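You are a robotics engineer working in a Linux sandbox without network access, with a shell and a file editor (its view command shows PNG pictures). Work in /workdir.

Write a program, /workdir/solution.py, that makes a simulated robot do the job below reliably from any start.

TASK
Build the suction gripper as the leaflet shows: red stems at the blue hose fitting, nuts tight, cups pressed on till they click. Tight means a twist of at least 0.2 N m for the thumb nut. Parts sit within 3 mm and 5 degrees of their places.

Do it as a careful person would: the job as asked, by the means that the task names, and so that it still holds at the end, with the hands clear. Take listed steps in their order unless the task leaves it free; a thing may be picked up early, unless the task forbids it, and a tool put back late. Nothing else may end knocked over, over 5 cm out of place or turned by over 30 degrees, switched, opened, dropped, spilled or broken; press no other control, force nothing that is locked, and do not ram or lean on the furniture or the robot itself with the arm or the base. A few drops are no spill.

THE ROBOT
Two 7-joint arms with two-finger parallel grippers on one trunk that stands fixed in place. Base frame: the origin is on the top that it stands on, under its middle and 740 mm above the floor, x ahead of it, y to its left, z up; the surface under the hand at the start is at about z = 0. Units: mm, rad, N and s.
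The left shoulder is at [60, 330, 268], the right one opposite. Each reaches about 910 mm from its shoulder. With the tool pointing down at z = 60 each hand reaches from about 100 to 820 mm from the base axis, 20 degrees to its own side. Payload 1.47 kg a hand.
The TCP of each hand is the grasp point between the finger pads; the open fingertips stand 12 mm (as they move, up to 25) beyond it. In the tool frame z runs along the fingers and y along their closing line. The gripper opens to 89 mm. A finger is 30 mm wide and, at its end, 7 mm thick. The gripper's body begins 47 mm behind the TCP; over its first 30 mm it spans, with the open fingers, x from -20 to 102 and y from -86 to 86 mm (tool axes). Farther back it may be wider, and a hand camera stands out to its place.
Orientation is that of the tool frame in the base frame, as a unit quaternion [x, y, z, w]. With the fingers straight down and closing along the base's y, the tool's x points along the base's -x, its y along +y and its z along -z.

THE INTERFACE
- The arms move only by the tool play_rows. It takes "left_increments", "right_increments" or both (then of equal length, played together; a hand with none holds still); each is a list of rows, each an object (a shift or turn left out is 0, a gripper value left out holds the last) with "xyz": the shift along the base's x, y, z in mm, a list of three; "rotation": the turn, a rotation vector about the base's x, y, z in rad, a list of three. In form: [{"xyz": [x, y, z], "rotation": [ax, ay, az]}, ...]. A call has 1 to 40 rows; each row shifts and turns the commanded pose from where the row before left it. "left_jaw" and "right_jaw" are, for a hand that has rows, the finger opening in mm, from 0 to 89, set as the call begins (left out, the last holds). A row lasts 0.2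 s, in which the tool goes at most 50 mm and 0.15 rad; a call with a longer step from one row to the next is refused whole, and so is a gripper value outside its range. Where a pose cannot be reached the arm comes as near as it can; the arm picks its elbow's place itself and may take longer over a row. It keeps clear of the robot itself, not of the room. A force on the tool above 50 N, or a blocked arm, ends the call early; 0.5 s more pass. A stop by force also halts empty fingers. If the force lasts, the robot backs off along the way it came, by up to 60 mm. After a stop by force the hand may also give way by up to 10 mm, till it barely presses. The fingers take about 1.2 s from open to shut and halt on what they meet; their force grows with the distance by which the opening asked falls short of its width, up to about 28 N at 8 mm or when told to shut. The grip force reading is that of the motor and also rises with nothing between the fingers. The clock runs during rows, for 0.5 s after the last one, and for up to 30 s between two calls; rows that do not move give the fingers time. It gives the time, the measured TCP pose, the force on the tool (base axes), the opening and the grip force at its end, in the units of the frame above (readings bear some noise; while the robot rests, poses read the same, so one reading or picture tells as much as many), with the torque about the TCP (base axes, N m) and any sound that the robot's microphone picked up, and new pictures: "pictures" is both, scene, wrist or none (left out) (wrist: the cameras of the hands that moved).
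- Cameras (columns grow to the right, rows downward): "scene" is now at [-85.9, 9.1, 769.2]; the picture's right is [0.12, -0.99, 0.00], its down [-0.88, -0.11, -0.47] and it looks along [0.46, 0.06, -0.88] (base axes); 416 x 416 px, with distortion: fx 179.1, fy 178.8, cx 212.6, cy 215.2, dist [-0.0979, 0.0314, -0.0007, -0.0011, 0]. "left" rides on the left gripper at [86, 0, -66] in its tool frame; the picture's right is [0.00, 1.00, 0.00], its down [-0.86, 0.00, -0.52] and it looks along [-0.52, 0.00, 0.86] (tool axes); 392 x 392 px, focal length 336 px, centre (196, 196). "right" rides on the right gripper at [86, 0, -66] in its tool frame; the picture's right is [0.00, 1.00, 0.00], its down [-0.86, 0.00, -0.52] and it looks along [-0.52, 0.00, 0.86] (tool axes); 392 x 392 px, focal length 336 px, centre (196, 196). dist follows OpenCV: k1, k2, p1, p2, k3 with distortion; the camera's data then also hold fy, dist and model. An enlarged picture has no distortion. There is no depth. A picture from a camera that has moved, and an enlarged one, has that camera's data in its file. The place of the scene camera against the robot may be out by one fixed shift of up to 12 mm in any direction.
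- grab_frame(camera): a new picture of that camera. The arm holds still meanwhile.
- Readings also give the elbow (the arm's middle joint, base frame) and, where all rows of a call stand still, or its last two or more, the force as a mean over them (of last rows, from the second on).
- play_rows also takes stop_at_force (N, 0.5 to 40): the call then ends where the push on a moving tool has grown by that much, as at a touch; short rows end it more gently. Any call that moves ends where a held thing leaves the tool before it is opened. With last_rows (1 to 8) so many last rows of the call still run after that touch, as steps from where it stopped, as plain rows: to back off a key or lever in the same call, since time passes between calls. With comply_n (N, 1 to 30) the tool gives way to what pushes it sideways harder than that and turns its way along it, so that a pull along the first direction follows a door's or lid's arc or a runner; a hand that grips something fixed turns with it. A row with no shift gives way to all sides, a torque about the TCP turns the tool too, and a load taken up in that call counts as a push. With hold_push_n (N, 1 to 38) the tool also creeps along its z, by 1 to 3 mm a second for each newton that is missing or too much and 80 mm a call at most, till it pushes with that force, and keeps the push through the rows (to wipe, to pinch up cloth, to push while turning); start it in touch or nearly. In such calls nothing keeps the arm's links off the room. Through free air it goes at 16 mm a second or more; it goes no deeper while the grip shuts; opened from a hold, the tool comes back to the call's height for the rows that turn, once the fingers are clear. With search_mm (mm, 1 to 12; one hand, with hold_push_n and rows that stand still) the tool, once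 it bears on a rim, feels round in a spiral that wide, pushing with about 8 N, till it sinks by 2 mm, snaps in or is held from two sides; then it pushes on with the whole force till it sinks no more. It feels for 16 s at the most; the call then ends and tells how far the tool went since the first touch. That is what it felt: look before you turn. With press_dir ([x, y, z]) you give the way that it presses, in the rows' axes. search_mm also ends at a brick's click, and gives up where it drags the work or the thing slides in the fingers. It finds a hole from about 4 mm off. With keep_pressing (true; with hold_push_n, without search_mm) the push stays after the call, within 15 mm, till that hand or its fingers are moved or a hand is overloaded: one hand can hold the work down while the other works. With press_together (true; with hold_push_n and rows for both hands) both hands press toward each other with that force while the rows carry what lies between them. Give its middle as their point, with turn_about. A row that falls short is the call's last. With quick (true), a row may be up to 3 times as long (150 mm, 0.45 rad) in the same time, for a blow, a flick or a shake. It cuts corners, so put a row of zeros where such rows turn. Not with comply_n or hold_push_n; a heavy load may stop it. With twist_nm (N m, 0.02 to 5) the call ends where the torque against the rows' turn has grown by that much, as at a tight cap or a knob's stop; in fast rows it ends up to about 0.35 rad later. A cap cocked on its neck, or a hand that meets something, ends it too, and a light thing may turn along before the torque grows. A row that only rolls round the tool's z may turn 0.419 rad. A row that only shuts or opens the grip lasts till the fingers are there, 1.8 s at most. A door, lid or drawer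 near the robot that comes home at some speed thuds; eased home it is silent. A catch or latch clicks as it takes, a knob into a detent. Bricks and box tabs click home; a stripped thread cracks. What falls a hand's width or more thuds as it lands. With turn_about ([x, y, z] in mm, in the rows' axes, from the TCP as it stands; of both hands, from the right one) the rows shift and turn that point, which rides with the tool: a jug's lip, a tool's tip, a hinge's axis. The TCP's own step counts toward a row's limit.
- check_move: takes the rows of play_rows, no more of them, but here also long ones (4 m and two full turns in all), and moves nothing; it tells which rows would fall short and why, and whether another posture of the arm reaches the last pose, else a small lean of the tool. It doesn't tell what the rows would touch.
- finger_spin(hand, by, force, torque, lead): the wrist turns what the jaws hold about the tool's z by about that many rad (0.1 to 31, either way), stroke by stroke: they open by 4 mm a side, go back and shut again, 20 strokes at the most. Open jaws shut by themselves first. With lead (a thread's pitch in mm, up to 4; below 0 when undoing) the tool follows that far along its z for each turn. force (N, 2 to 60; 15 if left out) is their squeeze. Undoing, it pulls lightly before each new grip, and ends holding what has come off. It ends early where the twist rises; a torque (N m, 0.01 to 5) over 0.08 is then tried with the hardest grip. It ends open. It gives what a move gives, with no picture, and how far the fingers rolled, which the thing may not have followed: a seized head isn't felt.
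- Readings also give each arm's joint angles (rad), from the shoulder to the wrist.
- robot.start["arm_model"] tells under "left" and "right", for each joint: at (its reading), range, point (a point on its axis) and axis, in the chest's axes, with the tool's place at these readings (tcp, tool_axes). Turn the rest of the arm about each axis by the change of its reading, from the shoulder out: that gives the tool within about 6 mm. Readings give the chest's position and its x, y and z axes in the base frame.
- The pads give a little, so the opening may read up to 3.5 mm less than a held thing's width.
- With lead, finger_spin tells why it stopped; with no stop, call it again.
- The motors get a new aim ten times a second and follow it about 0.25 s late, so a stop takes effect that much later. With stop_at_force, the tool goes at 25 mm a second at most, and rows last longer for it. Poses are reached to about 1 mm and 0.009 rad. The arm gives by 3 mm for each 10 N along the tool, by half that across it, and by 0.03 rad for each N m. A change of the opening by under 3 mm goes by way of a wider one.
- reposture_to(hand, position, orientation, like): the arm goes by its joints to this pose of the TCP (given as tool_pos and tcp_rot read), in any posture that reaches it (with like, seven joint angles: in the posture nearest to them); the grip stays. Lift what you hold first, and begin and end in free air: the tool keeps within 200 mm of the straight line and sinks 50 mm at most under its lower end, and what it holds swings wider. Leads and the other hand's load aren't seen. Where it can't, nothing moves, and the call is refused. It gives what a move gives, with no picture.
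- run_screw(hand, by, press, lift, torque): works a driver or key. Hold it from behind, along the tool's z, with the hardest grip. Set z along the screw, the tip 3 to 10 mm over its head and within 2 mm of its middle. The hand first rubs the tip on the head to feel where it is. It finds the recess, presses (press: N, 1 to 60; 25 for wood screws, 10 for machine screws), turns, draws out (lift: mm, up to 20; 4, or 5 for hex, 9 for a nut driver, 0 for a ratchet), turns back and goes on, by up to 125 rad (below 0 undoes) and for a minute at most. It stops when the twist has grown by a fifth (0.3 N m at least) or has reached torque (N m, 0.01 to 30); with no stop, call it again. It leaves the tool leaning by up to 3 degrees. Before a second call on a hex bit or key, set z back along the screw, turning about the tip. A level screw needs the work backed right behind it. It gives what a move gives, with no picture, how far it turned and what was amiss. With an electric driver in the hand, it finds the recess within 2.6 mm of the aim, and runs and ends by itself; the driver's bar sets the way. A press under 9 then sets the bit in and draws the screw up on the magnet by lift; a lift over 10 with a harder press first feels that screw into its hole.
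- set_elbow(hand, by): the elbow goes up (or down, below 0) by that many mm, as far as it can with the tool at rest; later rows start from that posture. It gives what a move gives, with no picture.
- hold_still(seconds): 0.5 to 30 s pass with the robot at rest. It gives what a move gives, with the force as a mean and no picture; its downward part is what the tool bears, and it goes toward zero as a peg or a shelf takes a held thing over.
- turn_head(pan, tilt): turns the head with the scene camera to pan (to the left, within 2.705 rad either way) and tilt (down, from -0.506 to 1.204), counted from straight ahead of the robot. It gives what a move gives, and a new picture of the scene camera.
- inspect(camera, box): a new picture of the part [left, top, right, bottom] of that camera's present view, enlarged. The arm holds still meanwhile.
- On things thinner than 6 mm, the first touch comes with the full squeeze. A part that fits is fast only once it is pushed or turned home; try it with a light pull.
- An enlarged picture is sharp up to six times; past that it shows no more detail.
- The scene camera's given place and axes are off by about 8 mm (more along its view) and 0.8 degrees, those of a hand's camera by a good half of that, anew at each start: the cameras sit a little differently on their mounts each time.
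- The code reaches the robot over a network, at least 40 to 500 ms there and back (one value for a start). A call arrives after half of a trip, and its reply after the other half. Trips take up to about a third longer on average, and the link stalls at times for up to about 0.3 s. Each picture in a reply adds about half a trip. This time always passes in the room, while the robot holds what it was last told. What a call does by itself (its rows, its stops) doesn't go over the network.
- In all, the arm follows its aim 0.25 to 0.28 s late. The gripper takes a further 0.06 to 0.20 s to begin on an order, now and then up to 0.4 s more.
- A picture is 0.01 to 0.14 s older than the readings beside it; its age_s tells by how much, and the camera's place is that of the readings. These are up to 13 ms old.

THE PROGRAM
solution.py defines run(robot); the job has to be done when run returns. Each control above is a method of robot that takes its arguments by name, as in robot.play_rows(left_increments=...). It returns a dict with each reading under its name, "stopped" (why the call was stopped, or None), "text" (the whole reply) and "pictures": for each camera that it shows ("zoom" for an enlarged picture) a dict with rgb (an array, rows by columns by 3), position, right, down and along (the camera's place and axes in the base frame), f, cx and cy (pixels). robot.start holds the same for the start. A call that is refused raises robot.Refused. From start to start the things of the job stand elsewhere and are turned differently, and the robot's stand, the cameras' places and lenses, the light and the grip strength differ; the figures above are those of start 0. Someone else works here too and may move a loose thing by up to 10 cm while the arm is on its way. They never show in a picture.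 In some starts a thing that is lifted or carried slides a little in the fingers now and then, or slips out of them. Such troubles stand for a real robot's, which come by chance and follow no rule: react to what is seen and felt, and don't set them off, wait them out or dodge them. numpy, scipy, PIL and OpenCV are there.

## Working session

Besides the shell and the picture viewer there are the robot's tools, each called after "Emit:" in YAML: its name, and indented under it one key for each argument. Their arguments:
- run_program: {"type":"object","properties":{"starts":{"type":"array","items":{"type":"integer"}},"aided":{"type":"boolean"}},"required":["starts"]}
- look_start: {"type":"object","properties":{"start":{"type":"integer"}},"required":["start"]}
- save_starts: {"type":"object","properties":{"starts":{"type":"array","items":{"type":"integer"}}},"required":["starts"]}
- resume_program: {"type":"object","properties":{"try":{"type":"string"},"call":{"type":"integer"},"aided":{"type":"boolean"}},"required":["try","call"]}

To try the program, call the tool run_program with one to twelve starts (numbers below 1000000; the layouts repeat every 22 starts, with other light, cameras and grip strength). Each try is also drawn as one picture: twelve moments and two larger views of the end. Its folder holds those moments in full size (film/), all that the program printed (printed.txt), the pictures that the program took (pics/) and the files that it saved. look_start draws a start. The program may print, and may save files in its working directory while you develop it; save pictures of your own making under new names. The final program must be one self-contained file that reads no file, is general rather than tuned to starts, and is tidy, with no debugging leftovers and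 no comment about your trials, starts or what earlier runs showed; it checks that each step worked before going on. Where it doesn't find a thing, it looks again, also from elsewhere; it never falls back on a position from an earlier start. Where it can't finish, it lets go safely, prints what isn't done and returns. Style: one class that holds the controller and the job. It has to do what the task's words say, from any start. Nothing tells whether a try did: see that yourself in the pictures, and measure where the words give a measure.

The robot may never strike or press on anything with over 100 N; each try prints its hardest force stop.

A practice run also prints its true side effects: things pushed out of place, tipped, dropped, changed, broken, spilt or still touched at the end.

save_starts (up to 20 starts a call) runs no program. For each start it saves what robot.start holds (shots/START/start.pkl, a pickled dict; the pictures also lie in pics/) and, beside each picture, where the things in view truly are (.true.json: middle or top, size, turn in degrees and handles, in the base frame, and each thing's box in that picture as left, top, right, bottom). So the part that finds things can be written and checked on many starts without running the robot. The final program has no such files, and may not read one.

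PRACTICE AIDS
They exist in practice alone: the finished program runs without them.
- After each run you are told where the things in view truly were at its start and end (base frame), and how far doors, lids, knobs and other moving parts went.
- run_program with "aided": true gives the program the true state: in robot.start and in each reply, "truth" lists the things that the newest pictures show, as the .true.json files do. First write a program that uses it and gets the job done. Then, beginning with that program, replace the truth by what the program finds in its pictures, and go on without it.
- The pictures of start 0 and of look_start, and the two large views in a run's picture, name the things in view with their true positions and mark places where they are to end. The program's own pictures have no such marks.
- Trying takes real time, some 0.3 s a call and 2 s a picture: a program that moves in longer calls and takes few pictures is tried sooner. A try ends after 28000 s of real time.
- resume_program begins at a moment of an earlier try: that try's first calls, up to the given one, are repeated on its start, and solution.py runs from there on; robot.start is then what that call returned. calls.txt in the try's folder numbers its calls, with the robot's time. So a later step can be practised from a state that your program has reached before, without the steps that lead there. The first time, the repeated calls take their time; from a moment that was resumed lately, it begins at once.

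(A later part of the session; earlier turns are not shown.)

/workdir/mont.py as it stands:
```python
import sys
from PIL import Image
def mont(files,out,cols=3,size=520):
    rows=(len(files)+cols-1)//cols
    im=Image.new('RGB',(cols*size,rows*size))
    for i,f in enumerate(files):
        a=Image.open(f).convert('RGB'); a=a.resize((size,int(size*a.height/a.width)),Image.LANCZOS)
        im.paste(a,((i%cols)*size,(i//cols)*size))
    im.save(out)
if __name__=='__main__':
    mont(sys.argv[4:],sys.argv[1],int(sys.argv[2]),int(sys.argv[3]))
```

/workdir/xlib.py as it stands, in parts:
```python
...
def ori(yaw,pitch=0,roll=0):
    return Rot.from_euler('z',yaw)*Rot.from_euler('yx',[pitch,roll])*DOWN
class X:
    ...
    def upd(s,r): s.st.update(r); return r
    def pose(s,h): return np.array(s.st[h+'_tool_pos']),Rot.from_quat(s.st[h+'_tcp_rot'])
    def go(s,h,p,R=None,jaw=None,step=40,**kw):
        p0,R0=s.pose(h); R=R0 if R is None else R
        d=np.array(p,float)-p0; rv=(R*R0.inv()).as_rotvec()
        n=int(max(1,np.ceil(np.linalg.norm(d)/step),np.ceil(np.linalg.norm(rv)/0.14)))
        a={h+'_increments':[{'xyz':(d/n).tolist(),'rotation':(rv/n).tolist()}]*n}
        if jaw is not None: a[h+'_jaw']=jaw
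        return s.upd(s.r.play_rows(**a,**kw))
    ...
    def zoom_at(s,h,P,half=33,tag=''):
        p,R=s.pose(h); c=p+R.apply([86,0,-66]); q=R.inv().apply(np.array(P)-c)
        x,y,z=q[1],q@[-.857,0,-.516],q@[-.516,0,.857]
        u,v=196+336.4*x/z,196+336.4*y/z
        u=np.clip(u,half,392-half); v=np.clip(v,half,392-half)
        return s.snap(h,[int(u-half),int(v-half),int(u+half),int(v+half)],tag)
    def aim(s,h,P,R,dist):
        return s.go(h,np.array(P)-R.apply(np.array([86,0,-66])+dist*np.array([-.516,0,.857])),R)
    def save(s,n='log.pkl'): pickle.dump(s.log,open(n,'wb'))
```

View /workdir/v/a.png

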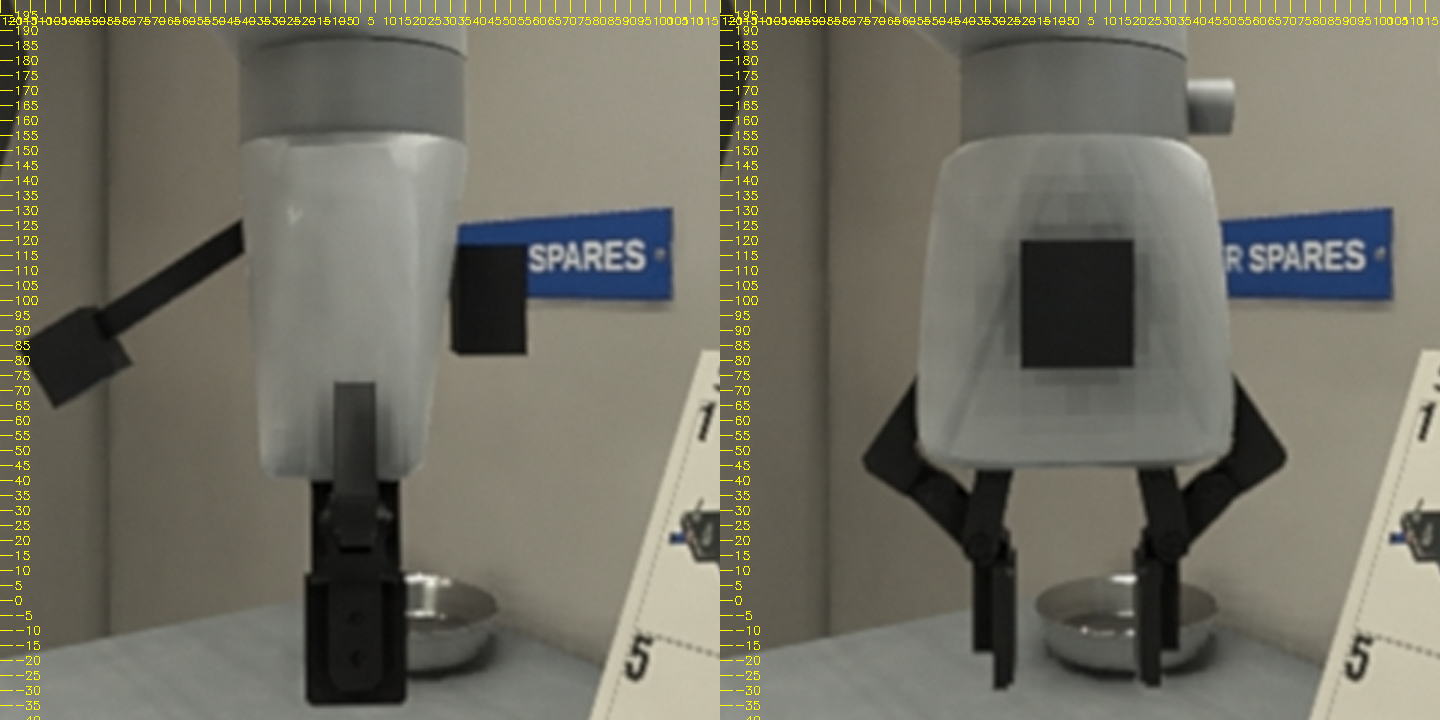

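```bash
cd /workdir; cat xlib.py > solution.py; cat >> solution.py <<'E'
def run(robot):
    np.set_printoptions(precision=2,suppress=True)
    x=X(robot)
    M=np.array([300,90,49.])
    x.go('left',[380,520,330])
    for h,yaws in (('right',(0.6,0,-.7,-1.4,-2.1,-2.8,-3.5,-4.2)),('left',(0,.7,1.4,2.1,2.8,3.5,4.2,4.9))):
        for i,yaw in enumerate(yaws):
            R=ori(yaw,(0,.45)[i%2])
            x.aim(h,M,R,280); x.upd(robot.hold_still(seconds=1))
            pic=x.zoom_at(h,M,90,tag='manz'); p,R=x.pose(h)
            d=R.inv().apply(pic['position']-p)-[86,0,-66]
            Rc=np.array([pic['right'],pic['down'],pic['along']]).T@np.array([[0,1,0],[-.8567,0,-.5158],[-.5158,0,.8567]])
            rv=(Rot.from_matrix(Rc)*R.inv()).as_rotvec()*1000
            print(h,yaw,'tool',d,'base',R.apply(d),'rot base',rv.round(1),x.st[h+'_joint angles'])
        x.go(h,[250,90,320]); x.go(h,[300,-350,320] if h=='right' else [300,450,320])
    x.save()
E
```

```text
(no output)
```

Emit:
run_program:
  starts: [0]

```text
start 0: the program ran to its end; ended at 70 s after 53 calls; force stops 0; side effects: none; picture: runs/005_start0/film.png
truly, at the start (base frame, mm): long stem middle [293.0, -268.0, 34.0], turned -106.0 degrees; long stem middle [338.0, -53.0, 34.0], turned 18.0 degrees; short stem middle [453.0, -208.0, 25.0], turned -21.0 degrees; short stem middle [476.0, -324.0, 25.0], turned 97.0 degrees; clamp bar middle [435.0, 354.0, 5.0], turned -100.0 degrees; clamp bar middle [407.0, -180.0, 5.0], turned -90.0 degrees; thumb nut middle [270.0, -47.0, 9.0], turned -45.0 degrees; thumb nut middle [291.0, -165.0, 9.0], turned -174.0 degrees; thumb nut middle [203.0, -161.0, 9.0], turned -67.0 degrees; suction cup middle [456.0, 315.0, 13.0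], turned -63.0 degrees; thumb nut middle [215.0, -360.0, 9.0], turned -101.0 degrees; suction cup middle [398.0, 303.0, 13.0], turned -29.0 degrees; leaflet middle [602.0, 30.0, 133.0], turned -84.0 degrees; steel parts dish middle [637.0, 540.0, 21.0], turned -90.0 degrees; parts board middle [292.0, 375.0, 9.0], turned -90.0 degrees
truly, at the end (base frame, mm): long stem middle [293.0, -268.0, 34.0], turned -106.0 degrees; long stem middle [338.0, -53.0, 34.0], turned 18.0 degrees; short stem middle [453.0, -208.0, 25.0], turned -21.0 degrees; short stem middle [476.0, -324.0, 25.0], turned 97.0 degrees; clamp bar middle [435.0, 354.0, 5.0], turned -100.0 degrees; clamp bar middle [407.0, -180.0, 5.0], turned -90.0 degrees; thumb nut middle [270.0, -47.0, 9.0], turned -45.0 degrees; suction cup middle [293.0, 499.0, 13.0], turned 140.0 degrees; thumb nut middle [291.0, -165.0, 9.0], turned -174.0 degrees; suction cup middle [317.0, 437.0, 23.0], turned 101.0 degrees; thumb nut middle [203.0, -161.0, 9.0], turned -67.0 degrees; suction cup middle [456.0, 315.0, 13.0], turned -63.0 degrees; thumb nut middle [215.0, -360.0, 9.0], turned -101.0 degrees; suction cup middle [398.0, 303.0, 13.0], turned -29.0 degrees; parts board middle [292.0, 375.0, 9.0], turned -90.0 degrees
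right 0.6 tool [ 1.97  0.61 -0.52] base [-1.97 -0.61  0.52] rot base [0.8 1.2 0.6] [0.836, -0.126, 0.258, 2.183, 0.037, 1.079, -2.663]
right 0 tool [ 2.14 -0.41  0.06] base [-1.95 -0.42  0.87] rot base [-0.3 -0.1 -0.2] [0.716, 0.319, 0.164, 1.642, 0.29, 1.484, -2.334]
right -0.7 tool [ 1.59 -1.65 -0.32] base [-2.28 -0.24  0.32] rot base [-0.4 -0.2  1.7] [0.956, 0.094, 0.218, 1.944, -0.021, 1.101, -1.258]
right -1.4 tool [ 0.26 -2.08 -0.45] base [-2.06 -0.32  0.53] rot base [-0.7 -0.9  0.7] [0.824, -0.201, 0.077, 2.354, 0.527, 0.745, -1.187]
right -2.1 tool [-0.84 -1.34 -0.63] base [-1.58 -0.05  0.62] rot base [-0.2  2.7  1.9] [0.859, 0.25, 0.213, 1.752, -0.061, 1.147, 0.047]
right -2.8 tool [-1.01 -0.15 -1.26] base [-1.42 -0.35  0.69] rot base [0.6 3.1 0.8] [0.88, -0.204, 0.309, 2.353, -0.415, 0.714, 1.129]
right -3.5 tool [-1.27  1.26 -0.53] base [-1.63 -0.74  0.54] rot base [-0.1  3.3  0.6] [0.752, 0.096, 0.187, 1.943, -0.016, 1.108, 1.3]
right -4.2 tool [ 0.25  2.06 -0.78] base [-1.85 -0.9   0.8 ] rot base [2.5 1.3 1. ] [1.114, 0.323, 0.168, 1.623, -0.377, 1.531, 2.419]
left 0 tool [-0.6  0.1  0. ] base [0.6 0.1 0. ] rot base [0.7 0.  1.3] [-0.595, -1.433, 0.902, 2.496, 0.935, 1.834, 3.058]
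left 0.7 tool [-0.6  0.1  0. ] base [0.6 0.1 0. ] rot base [0.7 0.  1.4] [-0.595, -1.433, 0.902, 2.496, 0.935, 1.834, 3.058]
left 1.4 tool [-0.6  0.1  0. ] base [0.6 0.1 0. ] rot base [0.7 0.  1.4] [-0.595, -1.433, 0.902, 2.496, 0.935, 1.834, 3.058]
left 2.1 tool [-0.6  0.1  0. ] base [0.6 0.1 0. ] rot base [0.7 0.  1.4] [-0.595, -1.433, 0.902, 2.496, 0.935, 1.834, 3.058]
left 2.8 tool [-0.6  0.1  0. ] base [0.6 0.1 0. ] rot base [0.7 0.  1.4] [-0.595, -1.433, 0.902, 2.496, 0.935, 1.834, 3.058]
left 3.5 tool [0.86 0.12 0.26] base [0.87 0.2  0.14] rot base [0.1 3.3 0.4] [-0.042, -1.038, 0.979, 2.588, 0.463, 1.086, 0.899]
left 4.2 tool [ 1.04  0.5  -0.06] base [0.94 0.65 0.07] rot base [-0.9  2.   1.2] [-0.398, -0.768, 0.84, 2.475, 0.564, 1.286, 1.161]
left 4.9 tool [ 0.34  0.94 -0.05] base [0.87 0.46 0.19] rot base [-0.4 -0.3 -0.5] [-0.778, -0.894, 1.339, 2.039, 0.48, 1.656, 2.053]
```

```bash
mkdir -p /workdir/src; cd /workdir; cat > src/a_head.py <<'E'
"""Builds the suction gripper of the leaflet: filters, stems, clamp bars, thumb nuts, cups.

Lengths are in mm, angles in rad, forces in N; places are in the robot's base frame.
"""
from functools import lru_cache
from types import SimpleNamespace as Record

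import cv2
import numpy as np
from scipy import ndimage
from scipy.optimize import least_squares
from scipy.spatial.transform import Rotation

UP = np.array([0.0, 0.0, 1.0])

# ---------------------------------------------------------------------------- the robot
SHOULDER = {"left": np.array([60.0, 330.0, 268.0]), "right": np.array([60.0, -330.0, 268.0])}
TOOL_DOWN = np.diag([-1.0, 1.0, -1.0])
CAMERA_AT = np.array([86.0, 0.0, -66.0])
CAMERA_AXES = np.array([[0.0, 1.0, 0.0], [-0.8559, 0.0, -0.5172], [-0.5172, 0.0, 0.8559]]).T
CAMERA_F, CAMERA_PX = 336.4, 392

# ---------------------------------------------------------------------------- the kit
# The manifold's x runs towards the hose fitting.
PLATE_Z, PLATE_HALF = 49.0, (110.0, 50.0)
PORT_X, STUD_X, ROW_Y, PORT_RIM = 36.0, 95.0, 30.0, 7.35
CORNERS = ((1, 1), (1, -1), (-1, 1), (-1, -1))
E
cat > src/b_geom.py <<'E'


# ---------------------------------------------------------------------------- geometry
def unit(v):
    return v / np.maximum(np.linalg.norm(v, axis=-1, keepdims=True), 1e-12)


def wrap(angle):
    return (angle + np.pi) % (2 * np.pi) - np.pi


def turn(rotation_vector):
    return Rotation.from_rotvec(rotation_vector).as_matrix()


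def rotvec(matrix):
    return Rotation.from_matrix(matrix).as_rotvec()


def heading(v):
    return np.arctan2(v[1], v[0])


def level(yaw):
    return np.array([np.cos(yaw), np.sin(yaw), 0.0])


def tool_axes(yaw, pitch=0.0):
    """Fingers down, the camera looking along `yaw`; `pitch` swings the fingertips towards the camera's side."""
    return turn(UP * yaw) @ turn([0.0, pitch, 0.0]) @ TOOL_DOWN


def on_floor_plan(pose, x, y, z):
    """Points given in the frame of a flat thing at pose (x, y, yaw)."""
    c, s = np.cos(pose[2]), np.sin(pose[2])
    return np.stack(np.broadcast_arrays(pose[0] + c * x - s * y, pose[1] + s * x + c * y, z), -1).astype(float)


def project(view, points):
    q = (points - view.at) @ view.axes
    return view.centre + view.f * q[..., :2] / np.maximum(q[..., 2:], 1.0)


def rays(view, pixels):
    q = (np.asarray(pixels, float) - view.centre) / view.f
    return unit(q @ view.axes[:, :2].T + view.axes[:, 2])


def on_plane(view, pixels, z):
    d = rays(view, pixels)
    return view.at + d * (z - view.at[2]) / np.minimum(d[..., 2:], -1e-3)


def in_picture(view, pixels, margin=1.0):
    return np.all((pixels >= margin) & (pixels <= np.array(view.rgb.shape[1::-1]) - 1 - margin), -1)


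def sample(image, pixels):
    """Bilinear samples of an image at an array (rows, columns, 2) of pixel places."""
    return cv2.remap(image, pixels.astype(np.float32), None, cv2.INTER_LINEAR, borderMode=cv2.BORDER_REPLICATE)


def make_view(picture, at=None, axes=None):
    """A picture without distortion, with its camera's place and axes."""
    rgb = picture["rgb"].astype(np.float32)
    f, centre = float(picture["f"]), np.array([picture["cx"], picture["cy"]]) - 0.5
    if picture.get("dist") is not None:
        lens = np.array([[f, 0, centre[0]], [0, picture.get("fy", f), centre[1]], [0, 0, 1]])
        ideal = np.array([[f, 0, centre[0]], [0, f, centre[1]], [0, 0, 1]])
        rgb = cv2.undistort(rgb, lens, np.array(picture["dist"], float), None, ideal)
    if at is None:
        at = np.array(picture["position"], float)
        axes = Rotation.from_matrix(np.array([picture[k] for k in ("right", "down", "along")]).T).as_matrix()
    return Record(rgb=rgb, at=at, axes=axes, f=f, centre=centre, cache={})


def log_grey(view):
    if "grey" not in view.cache:
        view.cache["grey"] = np.log(view.rgb.mean(2) + 8.0)
    return view.cache["grey"]


def top_view(view, image, pose, half_x, half_y, z, step):
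    """The image resampled on the level plane at z round pose (x, y, yaw); returns it with each sample's place."""
    x, y = np.meshgrid(np.arange(-half_x, half_x + 1e-6, step), np.arange(-half_y, half_y + 1e-6, step))
    places = on_floor_plan(pose, x, y, z)
    pixels = project(view, places)
    return sample(image, pixels), places, in_picture(view, pixels)
E
cat > src/c_manifold.py <<'E'


# ---------------------------------------------------------------------------- seeing the manifold
def port_places(manifold):
    return np.array([on_floor_plan(manifold, i * PORT_X, j * ROW_Y, PLATE_Z) for i, j in CORNERS])


def find_ports(view, manifold):
    """The manifold's pose from the pattern of its four ports, searched round a rough pose."""
    step = 0.7
    grey, places, _ = top_view(view, log_grey(view), manifold, 105, 84, PLATE_Z, step)
    r = np.hypot(*np.mgrid[-16:17, -16:17]) * step
    inside, outside = (r < PORT_RIM).astype(np.float32), ((r > PORT_RIM + 0.8) & (r < 11)).astype(np.float32)
    around = cv2.filter2D(grey, -1, outside / outside.sum())
    spread = np.sqrt(np.maximum(cv2.filter2D(grey * grey, -1, outside / outside.sum()) - around ** 2, 0))
    hole = np.clip(around - cv2.filter2D(grey, -1, inside / inside.sum()) - 2 * spread, 0, 0.3)
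    hole = cv2.GaussianBlur(hole, (0, 0), 1.5)
    best = (0.0, None)
    for yaw in np.arange(-0.2, 0.2, 0.015):
        shifts = np.array([on_floor_plan((0, 0, yaw), i * PORT_X, j * ROW_Y, 0)[1::-1] for i, j in CORNERS]) / step
        score = np.prod([ndimage.shift(hole, -np.round(s), order=0) for s in shifts], 0) ** 0.25
        k = np.unravel_index(np.argmax(score), score.shape)
        if score[k] > best[0]:
            best = (score[k], np.array([*places[k][:2], manifold[2] + yaw]))
    return best[1] if best[0] > 0.02 else None


def rim_centre(view, place):
    """The middle of a port's rim, from a place that is right to about a millimetre."""
    ring = np.array([level(a) for a in np.linspace(0, 2 * np.pi, 60, endpoint=False)])
    radii = np.arange(10.0, 5.0, -0.1)
    for _ in range(3):
        pixels = project(view, place + ring[:, None] * radii[None, :, None])
        if not in_picture(view, pixels).all():
            return None
        grey = ndimage.gaussian_filter(sample(log_grey(view), pixels), (0.7, 1.0), mode=("wrap", "nearest"))
        change = np.abs(grey - np.median(grey[:, :12], 1, keepdims=True))
        points = []
        for d, line in zip(ring, change):
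            first = np.argmax(line > 0.1)
            if 8 < first < len(radii) - 9:
                half = 0.5 * min(line[first:first + 8].max(), 0.6)
                k = max(np.argmax(line > half), 1)
                points.append(place + d * (radii[k] + 0.1 * (line[k] - half) / (line[k] - line[k - 1] + 1e-9)))
        if len(points) < 25:
            return None
        points = np.array(points)[:, :2]
        fit = least_squares(lambda c: np.linalg.norm(points - c, axis=1) - PORT_RIM, place[:2],
                            loss="cauchy", f_scale=0.15)
        place = np.array([*fit.x, PLATE_Z])
    return place if np.median(np.abs(fit.fun)) < 0.3 else None


def solve_mount(sightings, manifold):
    """The camera's place and axes on the hand, and the manifold's pose, from (tool place, tool axes, port, ray)."""
    def misses(x):
        ports = port_places(x[6:])
        out = []
        for at, axes, port, ray in sightings:
            eye, d = at + axes @ (CAMERA_AT + x[:3]), axes @ CAMERA_AXES @ turn(x[3:6]) @ ray
            out.extend((eye + d * (PLATE_Z - eye[2]) / d[2] - ports[port])[:2])
        return np.concatenate([out, x[:3] * 0.01, x[3:6] * 5])

    fit = least_squares(misses, np.r_[np.zeros(6), manifold], x_scale=[1, 1, 1, .01, .01, .01, 1, 1, .01],
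                        loss="soft_l1", f_scale=0.2)
    x = fit.x
    return (CAMERA_AT + x[:3], CAMERA_AXES @ turn(x[3:6])), x[6:], np.sqrt(np.mean(fit.fun[:-6] ** 2))
E
cat > t_cal.py <<'E'
import pickle
for f in ('a_head','b_geom','c_manifold'): exec(open(f'src/{f}.py').read())
np.set_printoptions(precision=3,suppress=True)
L=pickle.load(open('runs/005_start0/log.pkl','rb'))
for h in ('right','left'):
  for mode in ('given','read'):
    S=[]
    for l in L:
        if l['h']!=h: continue
        v=make_view(l['pic'])
        if mode=='given': R=v.axes@CAMERA_AXES.T; p=v.at-R@CAMERA_AT
        else: R=Rotation.from_quat(l['quat']).as_matrix(); p=np.array(l['pos'])
        m=find_ports(v,np.array([310,80,1.65]))
        if m is None: print('none'); continue
        n=0
        for k,P in enumerate(port_places(m)):
            c=rim_centre(v,P)
            if c is not None: S.append((p,R,k,unit((c-v.at)@v.axes))); n+=1
        if mode=='given': print(m,n)
    for PLATE_Z in (48,49,50):
        (c,A),m,rms=solve_mount(S,np.array([300,90,1.57]))
        print(h,mode,PLATE_Z,c-CAMERA_AT,rotvec(CAMERA_AXES.T@A)*1000,m,rms)
    PLATE_Z=49.
E
time python3 t_cal.py
```

```text
[299.145  84.054   1.555] 4
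[296.941  85.283   1.555] 4
[293.818  89.249   1.555] 3
[294.294  92.095   1.555] 4
[297.561  95.163   1.555] 4
[301.05   95.44    1.555] 4
[304.063  92.871   1.555] 4
[305.038  89.437   1.555] 4
right given 48 [ 1.285  5.725 -6.595] [-3.037 -4.236 10.021] [299.829  89.829   1.555] 0.12424512193407854
right given 49 [ 1.975  4.414 -7.33 ] [-4.721  0.382 -1.003] [299.805  89.838   1.567] 0.17484941100596532
right given 50 [ 2.435  2.471 -8.036] [ -5.867   7.155 -19.418] [299.757  89.84    1.586] 0.31889753161913625
right read 48 [ 1.087  5.856 -7.555] [-0.202 -4.412 13.558] [302.018  90.217   1.551] 0.20118536729490602
right read 49 [ 1.604  4.594 -8.358] [-1.069  0.198  0.95 ] [301.997  90.254   1.564] 0.250287433636251
right read 50 [ 2.111  2.823 -9.101] [ -2.212   6.416 -13.513] [301.912  90.307   1.579] 0.3756445929595568
[302.944  89.271   1.57 ] 4
[302.944  89.271   1.57 ] 4
[302.944  89.271   1.57 ] 4
[302.944  89.271   1.57 ] 4
[302.944  89.271   1.57 ] 4
[301.383  91.253   1.57 ] 4
[301.438  90.556   1.57 ] 4
[301.549  89.16    1.57 ] 4
left given 48 [-0.9  -2.43  2.57] [ 0.76  11.95  -2.506] [302.503  90.492   1.58 ] 0.0855924588818257
left given 49 [-0.659 -3.913  1.638] [  0.465  17.196 -12.195] [302.497  90.445   1.591] 0.16849717161221411
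left given 50 [-0.47  -5.487  0.682] [  0.319  22.686 -21.888] [302.488  90.382   1.602] 0.2666844141606999
left read 48 [-1.151 -2.614  2.338] [ 2.839 13.058 -3.369] [302.13   90.105   1.58 ] 0.110865602896817
left read 49 [-1.026 -2.42   1.34 ] [ 2.908 12.21  -1.603] [301.951  90.074   1.578] 0.14084164449850103
left read 50 [-0.823 -3.141  0.401] [ 2.825 14.658 -5.936] [301.823  90.036   1.583] 0.22068974185147067
real	0m4.741s
user	0m4.676s
sys	0m0.160s
```

```bash
cd /workdir; cat > src/c_manifold0.py <<'E'


def find_manifold(view):
    """Rough pose of the manifold: an evenly dark plate on the lighter bench, with a blue fitting at one end."""
    step = 4.0
    grey = log_grey(view)
    blue = np.clip(np.log((view.rgb[..., 2] + 8) / (view.rgb[..., 0] + 8)) - 0.3, 0, 0.5)
    best = (0.0, None)

    def mean_over(image, half_x, half_y, x=0.0, y=0.0):
        blurred = cv2.blur(image, (2 * int(half_x / step) + 1, 2 * int(half_y / step) + 1))
        return np.roll(blurred, (-round(y / step), -round(x / step)), (0, 1))

    for yaw in np.arange(0, np.pi, 0.06):
        g, places, _ = top_view(view, grey, (350, 0, yaw), 640, 640, PLATE_Z, step)
        b = top_view(view, blue, (350, 0, yaw), 640, 640, PLATE_Z - 12, step)[0]
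        inside = mean_over(g, 102, 44)
        spread = np.sqrt(np.maximum(mean_over(g * g, 80, 40) - mean_over(g, 80, 40) ** 2, 0))
        sides = np.sort([mean_over(g, 100, 8, 0, 66), mean_over(g, 100, 8, 0, -66),
                         mean_over(g, 8, 44, 124), mean_over(g, 8, 44, -124)], 0)
        plate = np.clip(sides[:3] - inside, 0, 0.7).mean(0) - spread
        for end in (1, -1):
            score = plate * (0.1 + mean_over(b, 12, 8, end * 126))
            k = np.unravel_index(np.argmax(score), score.shape)
            if score[k] > best[0]:
                best = (score[k], np.array([*places[k][:2], yaw + (end < 0) * np.pi]))
    return best
E
cat > t_man.py <<'E'
import pickle,json,time
for f in ('a_head','b_geom','c_manifold','c_manifold0'): exec(open(f'src/{f}.py').read())
np.set_printoptions(precision=2,suppress=True)
M={}
for s in range(20):
    d=pickle.load(open(f'shots/{s}/start.pkl','rb')); v=make_view(d['pictures']['scene'])
    t=time.time(); sc,m=find_manifold(v); M[s]=m
    seen={}
    for c in ('scene','left','right'):
        for t in json.load(open(f'shots/{s}/pics/000_{c}.true.json'))['things']: seen[(t['name'],tuple(t['centre']))]=t
    loc={}
    for (n,c) in seen: loc.setdefault(n,[]).append((turn(-UP*m[2])@(np.array(c)-[m[0],m[1],0]))[:2])
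    P=np.array([p for n,v in loc.items() for p in v if n.split()[-1] in('stem','nut','cup','filter','bar')])
    print(s,round(sc,3),m,'parts',P.min(0).round(),P.max(0).round(),'leaflet',np.round(loc.get('leaflet',0)),'board',np.round(loc.get('parts board',0)))
pickle.dump(M,open('M.pkl','wb'))
E
time python3 t_man.py
```

```text
0 0.08 [286.96  72.84   1.44] parts [-439. -239.] [298.  53.] leaflet [[  -1. -318.]] board [[300.  34.]]
1 0.083 [ 303.08 -209.21    1.5 ] parts [-285. -172.] [390.  45.] leaflet [[  36. -315.]] board [[283.  31.]]
2 0.108 [-82.4  708.11   6.14] parts [ 354. -964.] [ 656. -141.] leaflet 0 board 0
3 0.137 [161.67 824.51   1.02] parts [-891. -735.] [-126. -273.] leaflet 0 board 0
4 0.113 [275.38 -90.95   1.5 ] parts [-382. -199.] [386. 123.] leaflet [[  33. -340.]] board [[266.   2.]]
5 0.07 [-503.1   -54.75    2.46] parts [-806. -937.] [-318. -252.] leaflet [[-717. -785.]] board [[-280. -828.]]
6 0.113 [244.53  39.56   1.5 ] parts [-478. -198.] [392.  96.] leaflet 0 board 0
7 0.103 [289.57  92.67   1.44] parts [-327. -198.] [424. 172.] leaflet [[  34. -328.]] board 0
8 0.106 [269.32 184.09   1.44] parts [-434. -145.] [442. 118.] leaflet [[  90. -354.]] board [[291.  15.]]
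9 0.085 [ 295.67 -215.43    1.56] parts [-371. -182.] [376. 138.] leaflet [[-110. -284.]] board [[229. 112.]]
10 0.106 [318.95  88.34   1.56] parts [-352. -147.] [361. 180.] leaflet 0 board 0
11 0.105 [ 265.36 -122.      1.44] parts [-324. -197.] [415.  91.] leaflet [[   1. -331.]] board [[283.  74.]]
12 0.093 [293.54  92.15   1.44] parts [-466. -209.] [418. 121.] leaflet 0 board 0
13 0.079 [284.98  -3.55   1.44] parts [-373. -168.] [437.  99.] leaflet [[ -61. -323.]] board [[233.  38.]]
14 0.101 [ 333.16 -672.74    1.86] parts [ 474. -404.] [1243.   82.] leaflet 0 board 0
15 0.11 [290.19 189.42   1.44] parts [-375. -173.] [325. 142.] leaflet [[  -9. -321.]] board 0
16 0.117 [239.64 140.16   1.5 ] parts [-419. -243.] [411. 146.] leaflet [[  59. -293.]] board 0
17 0.097 [245.44 -60.76   1.5 ] parts [-447. -179.] [423.  32.] leaflet [[   1. -317.]] board 0
18 0.084 [272.65 190.12   1.38] parts [-400. -187.] [451. 130.] leaflet 0 board [[283.  35.]]
19 0.088 [ 302.62 -114.8     1.44] parts [-419. -246.] [374.  61.] leaflet [[  21. -310.]] board [[286.  48.]]
real	0m18.743s
user	0m17.913s
sys	0m1.980s
```

```bash
cd /workdir; python3 mont.py v/a.png 2 780 shots/3/pics/000_scene.png shots/16/pics/000_scene.png; python3 mont.py v/b.png 3 500 runs/005_start0/film/0[159]*.png; python3 -c "
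from PIL import Image
a=Image.open('v/a.png');b=Image.open('v/b.png').crop((0,0,1500,400))
im=Image.new('RGB',(1560,1180)); im.paste(a,(0,0)); im.paste(b,(0,780)); im.save('v/a.png')"
```

```text
(no output)
```

View /workdir/v/a.png

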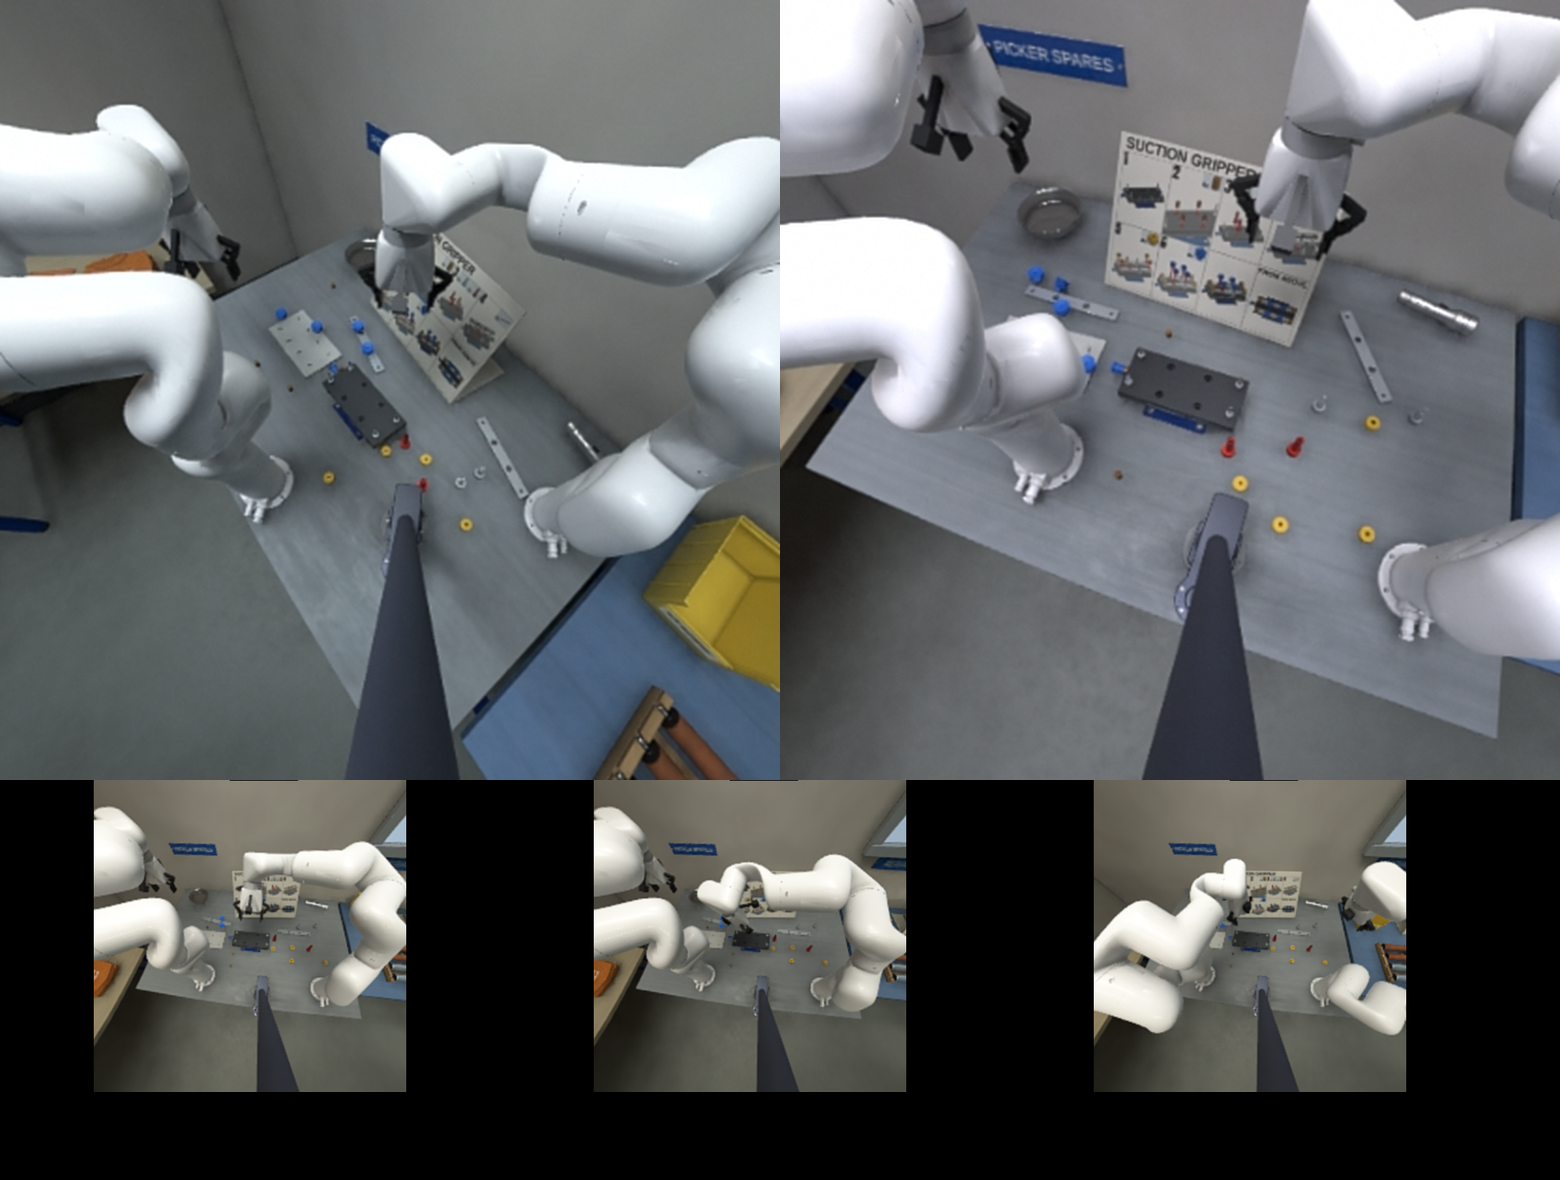

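```bash
cd /workdir; cat xlib.py > solution.py; cat >> solution.py <<'E'
def run(robot):
    np.set_printoptions(precision=2,suppress=True)
    x=X(robot); h='right'
    x.go('left',[380,520,330])
    aim=[np.array([388.6,-48.1,302.4]),0.0]
    def path(pts,yaw=None,**kw):
        rows=[]
        for p in pts:
            dy=0 if yaw is None else np.clip(yaw-aim[1],-.14,.14); aim[1]+=dy
            rows.append({'xyz':(np.array(p)-aim[0]).tolist(),'rotation':[0,0,dy]}); aim[0]=np.array(p,float)
        return x.upd(robot.play_rows(right_increments=rows,**kw))
    def line(p,n): return list(np.linspace(aim[0],p,n+1)[1:])
    rng=np.random.default_rng(0); out={}
    for k in range(24):
        T=np.array([rng.uniform(250,380),rng.uniform(-100,200),120.]); yaw=aim[1]+rng.uniform(-1,1); yaw=np.clip(yaw,-3.5,-.3)
        path(line(T+[0,0,50],12),yaw)
        mode=k%3; E=[]
        def err(t=T): e=x.pose(h)[0]-t; E.append(np.linalg.norm(e[:2])); return e
        if mode==0: path(line(T,5)+[T,T])
        if mode==1: path(line(T+[0,0,8],4)+list(np.linspace(T+[0,0,8],T,7)[1:])+[T,T])
        if mode==2: path(line(T,5)+[T+a*np.array([np.cos(i*1.57),np.sin(i*1.57),0]) for i,a in enumerate(np.linspace(2.5,0,12))]+[T])
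        e=err()
        for i in range(3):
            p=aim[0]-e*[.7,.7,0]; path([p,p]); e=err()
        path(line(aim[0]-[0,0,5],4)); err(); path(line(aim[0]-[0,0,5],4)); err()
        out.setdefault(mode,[]).append(E)
    for m in out: print(m); print(np.array(out[m]).T)
    path(line([302,90,110],10),-1.0,right_jaw=10); path(line([302,90,80],3))
    r=path(line([302,90,68],12),stop_at_force=3); print(r['stopped'],r['right_tool_pos'],r['right_wrist_force'])
    x.go(h,[302,90,200]); x.go(h,[330,-330,300],ori(-1.0))
    x.go('left',[330,430,200],ori(-1.3)); x.go('left',[330,430,200],ori(-2.4))
    p,R=x.pose('left')
    for pitch in (0,.2,.45):
        for yaw in (-2.4,-1.0):
            R1=ori(yaw,pitch) if yaw<-2 else ori(yaw,0,-pitch)
            r=robot.check_move(left_increments=[{'xyz':(np.array([154,416,33])-R1.apply([0,0,90])-p).tolist(),'rotation':(R1*R.inv()).as_rotvec().tolist()},{'xyz':R1.apply([0,0,90]).tolist()}])
            print(pitch,yaw,R1.apply([0,0,1]),{k:v for k,v in r.items()})
E
```

```text
(no output)
```

Emit:
run_program:
  starts: [0]

```text
start 0: the program ran to its end; ended at 313 s after 182 calls; force stops 0; side effects: none; picture: runs/006_start0/film.png
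truly, at the start (base frame, mm): long stem middle [293.0, -268.0, 34.0], turned -106.0 degrees; long stem middle [338.0, -53.0, 34.0], turned 18.0 degrees; short stem middle [453.0, -208.0, 25.0], turned -21.0 degrees; short stem middle [476.0, -324.0, 25.0], turned 97.0 degrees; clamp bar middle [435.0, 354.0, 5.0], turned -100.0 degrees; clamp bar middle [407.0, -180.0, 5.0], turned -90.0 degrees; thumb nut middle [270.0, -47.0, 9.0], turned -45.0 degrees; thumb nut middle [291.0, -165.0, 9.0], turned -174.0 degrees; thumb nut middle [203.0, -161.0, 9.0], turned -67.0 degrees; suction cup middle [456.0, 315.0, 13.0], turned -63.0 degrees; thumb nut middle [215.0, -360.0, 9.0], turned -101.0 degrees; suction cup middle [398.0, 303.0, 13.0], turned -29.0 degrees; leaflet middle [602.0, 30.0, 133.0], turned -84.0 degrees; steel parts dish middle [637.0, 540.0, 21.0], turned -90.0 degrees; parts board middle [292.0, 375.0, 9.0], turned -90.0 degrees
truly, at the end (base frame, mm): long stem middle [293.0, -268.0, 34.0], turned -106.0 degrees; long stem middle [338.0, -53.0, 34.0], turned 18.0 degrees; short stem middle [453.0, -208.0, 25.0], turned -21.0 degrees; short stem middle [476.0, -324.0, 25.0], turned 97.0 degrees; clamp bar middle [435.0, 354.0, 5.0], turned -100.0 degrees; clamp bar middle [407.0, -180.0, 5.0], turned -90.0 degrees; thumb nut middle [270.0, -47.0, 9.0], turned -45.0 degrees; suction cup middle [293.0, 499.0, 13.0], turned 140.0 degrees; thumb nut middle [291.0, -165.0, 9.0], turned -174.0 degrees; suction cup middle [317.0, 437.0, 23.0], turned 101.0 degrees; thumb nut middle [203.0, -161.0, 9.0], turned -67.0 degrees; suction cup middle [456.0, 315.0, 13.0], turned -63.0 degrees; thumb nut middle [215.0, -360.0, 9.0], turned -101.0 degrees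; suction cup middle [398.0, 303.0, 13.0], turned -29.0 degrees; parts board middle [292.0, 375.0, 9.0], turned -90.0 degrees; steel parts dish middle [637.0, 540.0, 21.0], turned -90.0 degrees
r posture reaches the last pose from here)", 'left hand would fall short': "row 1, 2 (row 1: the arm would meet the robot's body; short by 32.0 mm and 0.227 rad; no clear posture reaches the last pose from here)", 'pictures': {}}
0.2 -2.4 [ 0.15  0.13 -0.98] {'stopped': None, 'text': 'left hand would fall short: row 1, 2 (row 1: joint 2, 4 at its end (1 is at the shoulder); short by 48.0 mm and 0.035 rad; no clear posture reaches the last pose from here; it does with the tool turned by [-0.175, 0.192, 0.0] rad about the base axes)', 'left hand would fall short': 'row 1, 2 (row 1: joint 2, 4 at its end (1 is at the shoulder); short by 48.0 mm and 0.035 rad; no clear posture reaches the last pose from here; it does with the tool turned by [-0.175, 0.192, 0.0] rad about the base axes)', 'pictures': {}}
0.2 -1.0 [-0.17 -0.11 -0.98] {'stopped': None, 'text': "left hand would fall short: row 2 (row 2: the arm would meet the robot's body; short by 63.0 mm and 0.0 rad; no clear posture reaches the last pose from here; it does with the tool turned by [-0.279, 0.436, 0.0] rad about the base axes)", 'left hand would fall short': "row 2 (row 2: the arm would meet the robot's body; short by 63.0 mm and 0.0 rad; no clear posture reaches the last pose from here; it does with the tool turned by [-0.279, 0.436, 0.0] rad about the base axes)", 'pictures': {}}
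0.45 -2.4 [ 0.32  0.29 -0.9 ] {'stopped': None, 'text': 'left hand would fall short: row 1, 2 (row 1: joint 2, 4 at its end (1 is at the shoulder); short by 95.0 mm and 0.192 rad; no clear posture reaches the last pose from here; it does with the tool turned by [-0.349, 0.384, 0.0] rad about the base axes)', 'left hand would fall short': 'row 1, 2 (row 1: joint 2, 4 at its end (1 is at the shoulder); short by 95.0 mm and 0.192 rad; no clear posture reaches the last pose from here; it does with the tool turned by [-0.349, 0.384, 0.0] rad about the base axes)', 'pictures': {}}
0.45 -1.0 [-0.37 -0.24 -0.9 ] {'stopped': None, 'text': "left hand would fall short: row 2 (row 2: the arm would meet the robot's body; short by 13.0 mm and 0.0 rad; no clear posture reaches the last pose from here; it does with the tool turned by [-0.279, 0.436, 0.0] rad about the base axes)", 'left hand would fall short': "row 2 (row 2: the arm would meet the robot's body; short by 13.0 mm and 0.0 rad; no clear posture reaches the last pose from here; it does with the tool turned by [-0.279, 0.436, 0.0] rad about the base axes)", 'pictures': {}}
```

```bash
cd /workdir; head -23 runs/006_start0/printed.txt
```

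```text
0
[[1.04 0.47 0.81 0.79 1.9  2.26 2.19 2.59]
 [0.48 0.88 0.19 0.58 0.37 0.22 1.34 0.12]
 [0.48 0.78 0.16 0.77 0.37 0.36 0.55 0.12]
 [0.48 0.75 0.98 0.47 0.35 0.36 1.38 1.33]
 [0.97 0.75 0.28 0.96 0.58 0.44 0.8  1.65]
 [0.42 1.66 1.08 0.87 0.56 1.26 1.4  0.79]]
1
[[0.28 0.4  1.03 1.18 1.61 1.96 3.2  3.09]
 [0.28 0.28 0.53 0.2  0.71 0.79 1.01 0.63]
 [0.28 0.93 0.81 0.12 0.69 0.87 0.63 0.71]
 [0.95 0.38 0.52 0.12 0.6  0.57 1.04 0.87]
 [1.12 1.3  0.38 0.64 0.51 0.49 0.65 0.5 ]
 [0.54 1.08 1.49 0.58 1.13 0.59 0.73 0.43]]
2
[[0.7  0.06 1.49 1.12 1.18 2.05 3.47 3.13]
 [1.06 0.06 0.2  1.12 0.4  1.25 0.86 0.38]
 [0.66 0.06 0.3  1.16 0.45 0.42 1.02 0.52]
 [0.5  0.06 0.3  0.92 1.57 0.78 0.91 0.52]
 [0.61 0.3  0.51 0.92 0.88 0.87 0.97 0.59]
 [0.99 0.84 0.94 1.13 0.88 0.92 0.21 0.85]]
None [303.2, 87.2, 80.3] [-0.1, -0.3, 0.6]
0 -2.4 [ 0.  0. -1.] {'stopped': None, 'text': 'left hand would fall short: row 2 (row 2: joint 2, 4 at its end (1 is at the shoulder); short by 81.0 mm and 0.0 rad; another posture of the arm reaches the last pose)', 'left hand would fall short': 'row 2 (row 2: joint 2, 4 at its end (1 is at the shoulder); short by 81.0 mm and 0.0 rad; another posture of the arm reaches the last pose)', 'pictures': {}}
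```

```bash
cd /workdir; cat > src/c_manifold0.py <<'E'


def scan(view, images, middle, half, z, step, yaws, rate):
    """Tries a flat thing at every place round `middle` and every yaw; returns (rating, pose) of the best few.

    `rate` gets, for each image, a function that averages it over a box given in the thing's own frame.
    """
    def box_means(flat):
        def mean_over(half_x, half_y, x=0.0, y=0.0):
            blurred = cv2.blur(flat, (2 * int(half_x / step) + 1, 2 * int(half_y / step) + 1))
            return np.roll(blurred, (-round(y / step), -round(x / step)), (0, 1))
        return mean_over

    found = []
    for yaw in yaws:
        flats = [top_view(view, image, (*middle[:2], yaw), half + 130, half + 130, z, step) for image in images]
        _, places, seen = flats[0]
        rating = rate(*[box_means(flat[0]) for flat in flats])
        rating = rating * seen * (np.linalg.norm(places[..., :2] - middle[:2], axis=-1) < half)
        for _ in range(3):
            k = np.unravel_index(np.argmax(rating), rating.shape)
            found.append((float(rating[k]), np.array([*places[k][:2], yaw])))
            rating[np.linalg.norm(places - places[k], axis=-1) < 25] = 0
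    return sorted(found, key=lambda item: -item[0])


def find_manifold(view, middle, half, step):
    """Rough pose of the manifold: an evenly dark plate on the lighter bench, with a blue fitting at one end."""
    def rate(grey, square, blue):
        spread = np.sqrt(np.maximum(square(80, 40) - grey(80, 40) ** 2, 0))
        sides = np.sort([grey(100, 5, 0, 60), grey(100, 5, 0, -60), grey(5, 44, 118), grey(5, 44, -118)], 0)
        plate = np.clip(sides - grey(106, 46), 0, 0.7).mean(0) - spread
        fitting = blue(12, 8, 128) - blue(30, 8, 75)
        return np.maximum(plate, 0) * np.maximum(fitting, 0) ** 0.5

    grey = log_grey(view)
    blue = np.clip(np.log((view.rgb[..., 2] + 8) / (view.rgb[..., 0] + 8)) - 0.3, 0, 0.5)
    rating, pose = scan(view, (grey, grey * grey, blue), middle, half, PLATE_Z - 5, step,
                        np.arange(-np.pi, np.pi, 0.06), rate)[0]
    return pose if rating > 0.03 else None


LEAFLET_HALF, LEAFLET_DEPTH, LEAFLET_Z = 210.0, 96.5, 265.0


def find_leaflet(view, manifold):
    """Pose of the leaflet's front foot (its x points away from the manifold): a pale slanted sheet beside it."""
    t = np.linspace(0.05, 0.95, 12)
    across, rise = np.r_[2 * t - 1, 2 * t - 1, -np.ones(12), np.ones(12)], np.r_[0 * t, 0 * t + 1, t, t]
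    out_across, out_rise = np.repeat([0, 0, -1, 1], 12), np.repeat([-1, 1, 0, 0], 12)
    pale = (2 * np.log(view.rgb[..., :2].mean(2) + 8) - np.log(view.rgb[..., 2] + 8)).astype(np.float32)

    def rate(poses):
        pose = poses.T[:, :, None]
        inner, outer = [sample(pale, project(view, on_floor_plan(
            pose, (rise + s * out_rise / 282) * LEAFLET_DEPTH, across * LEAFLET_HALF + s * out_across,
            (rise + s * out_rise / 282) * LEAFLET_Z))) for s in (-7, 9)]
        return np.clip(inner - outer, -0.1, 0.35) @ np.repeat([2, 0.5, 1, 1], 12) / 54

    poses = np.array([[*on_floor_plan(manifold, x, side * y, 0)[:2], manifold[2] + side * np.pi / 2 + a]
                      for side in (1, -1) for x in range(-200, 201, 10) for y in range(120, 360, 8)
                      for a in np.arange(-0.36, 0.37, 0.06)])
    ratings = np.concatenate([rate(chunk) for chunk in np.array_split(poses, 8)])
    return poses[np.argmax(ratings)], ratings.max()
E
cat > t_man.py <<'E'
import pickle,json,time
for f in ('a_head','b_geom','c_manifold','c_manifold0'): exec(open(f'src/{f}.py').read())
np.set_printoptions(precision=2,suppress=True)
M={}
for s in range(20):
    d=pickle.load(open(f'shots/{s}/start.pkl','rb')); v=make_view(d['pictures']['scene'])
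    t=time.time(); m=find_manifold(v,np.array([330,0]),340,4.0); M[s]=m; t=time.time()-t
    lf,sc=find_leaflet(v,m)
    tr=[(t['centre'][:2],t['yaw']+90) for t in json.load(open(f'shots/{s}/pics/000_scene.true.json'))['things'] if t['name']=='leaflet']
    print(s,m,round(t,1),on_floor_plan(lf,96,0,0)[:2].round(),np.degrees(wrap(lf[2])).round(),round(sc,2),tr)
pickle.dump(M,open('M.pkl','wb'))
E
time python3 t_man.py
```

```text
0 [306.08  69.37   1.6 ] 1.6 [619.   9.] 8.0 0.3 [([602.0, 30.0], 6.0)]
1 [ 317.8  -210.42    1.6 ] 1.6 [ 645. -197.] -2.0 0.27 [([620.0, -196.0], -2.0)]
2 [321.74  81.8    1.6 ] 1.6 [659.  41.] 2.0 0.3 []
3 [271.69 145.88   0.76] 1.5 [540. -29.] -50.0 0.18 []
4 [286.61 -95.23   1.6 ] 1.5 [606. -61.] 5.0 0.25 [([617.0, -82.0], 3.0)]
5 [256.22 136.01   1.6 ] 1.5 [561.  94.] 2.0 0.28 [([548.0, 103.0], 2.0)]
6 [254.98  35.94   1.6 ] 1.5 [583.  49.] -2.0 0.21 []
7 [305.52  89.36   1.6 ] 1.5 [633.  77.] -5.0 0.27 [([619.0, 84.0], -4.0)]
8 [290.99 180.99   1.6 ] 1.4 [626. 214.] -2.0 0.28 [([632.0, 227.0], 0.0)]
9 [ 297.92 -214.97    1.6 ] 1.4 [ 581. -331.] 5.0 0.26 [([578.0, -328.0], 6.0)]
10 [321.63  85.8    1.6 ] 1.5 [644.  15.] 2.0 0.28 []
11 [ 283.5  -127.33    1.6 ] 1.5 [ 573. -185.] -2.0 0.25 [([594.0, -164.0], -3.0)]
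12 [316.5   85.15   1.66] 1.5 [629.  81.] -2.0 0.3 []
13 [300.07  -2.83   1.6 ] 1.5 [ 599. -105.] 2.0 0.28 [([597.0, -106.0], 2.0)]
14 [310.87 185.54   1.6 ] 1.4 [633. 104.] 2.0 0.28 []
15 [306.76 189.43   1.6 ] 1.5 [620. 132.] -2.0 0.3 [([607.0, 139.0], 0.0)]
16 [248.22 135.79   1.6 ] 1.5 [543. 172.] -5.0 0.26 [([536.0, 178.0], -4.0)]
17 [257.74 -64.02   1.6 ] 1.4 [578. -91.] -2.0 0.27 [([562.0, -82.0], -2.0)]
18 [298.87 185.21   1.6 ] 1.4 [635. 169.] -2.0 0.28 []
19 [ 319.26 -118.34    1.6 ] 1.4 [ 640. -145.] -2.0 0.28 [([613.0, -134.0], -1.0)]
real	0m36.837s
user	0m36.351s
sys	0m0.721s
```

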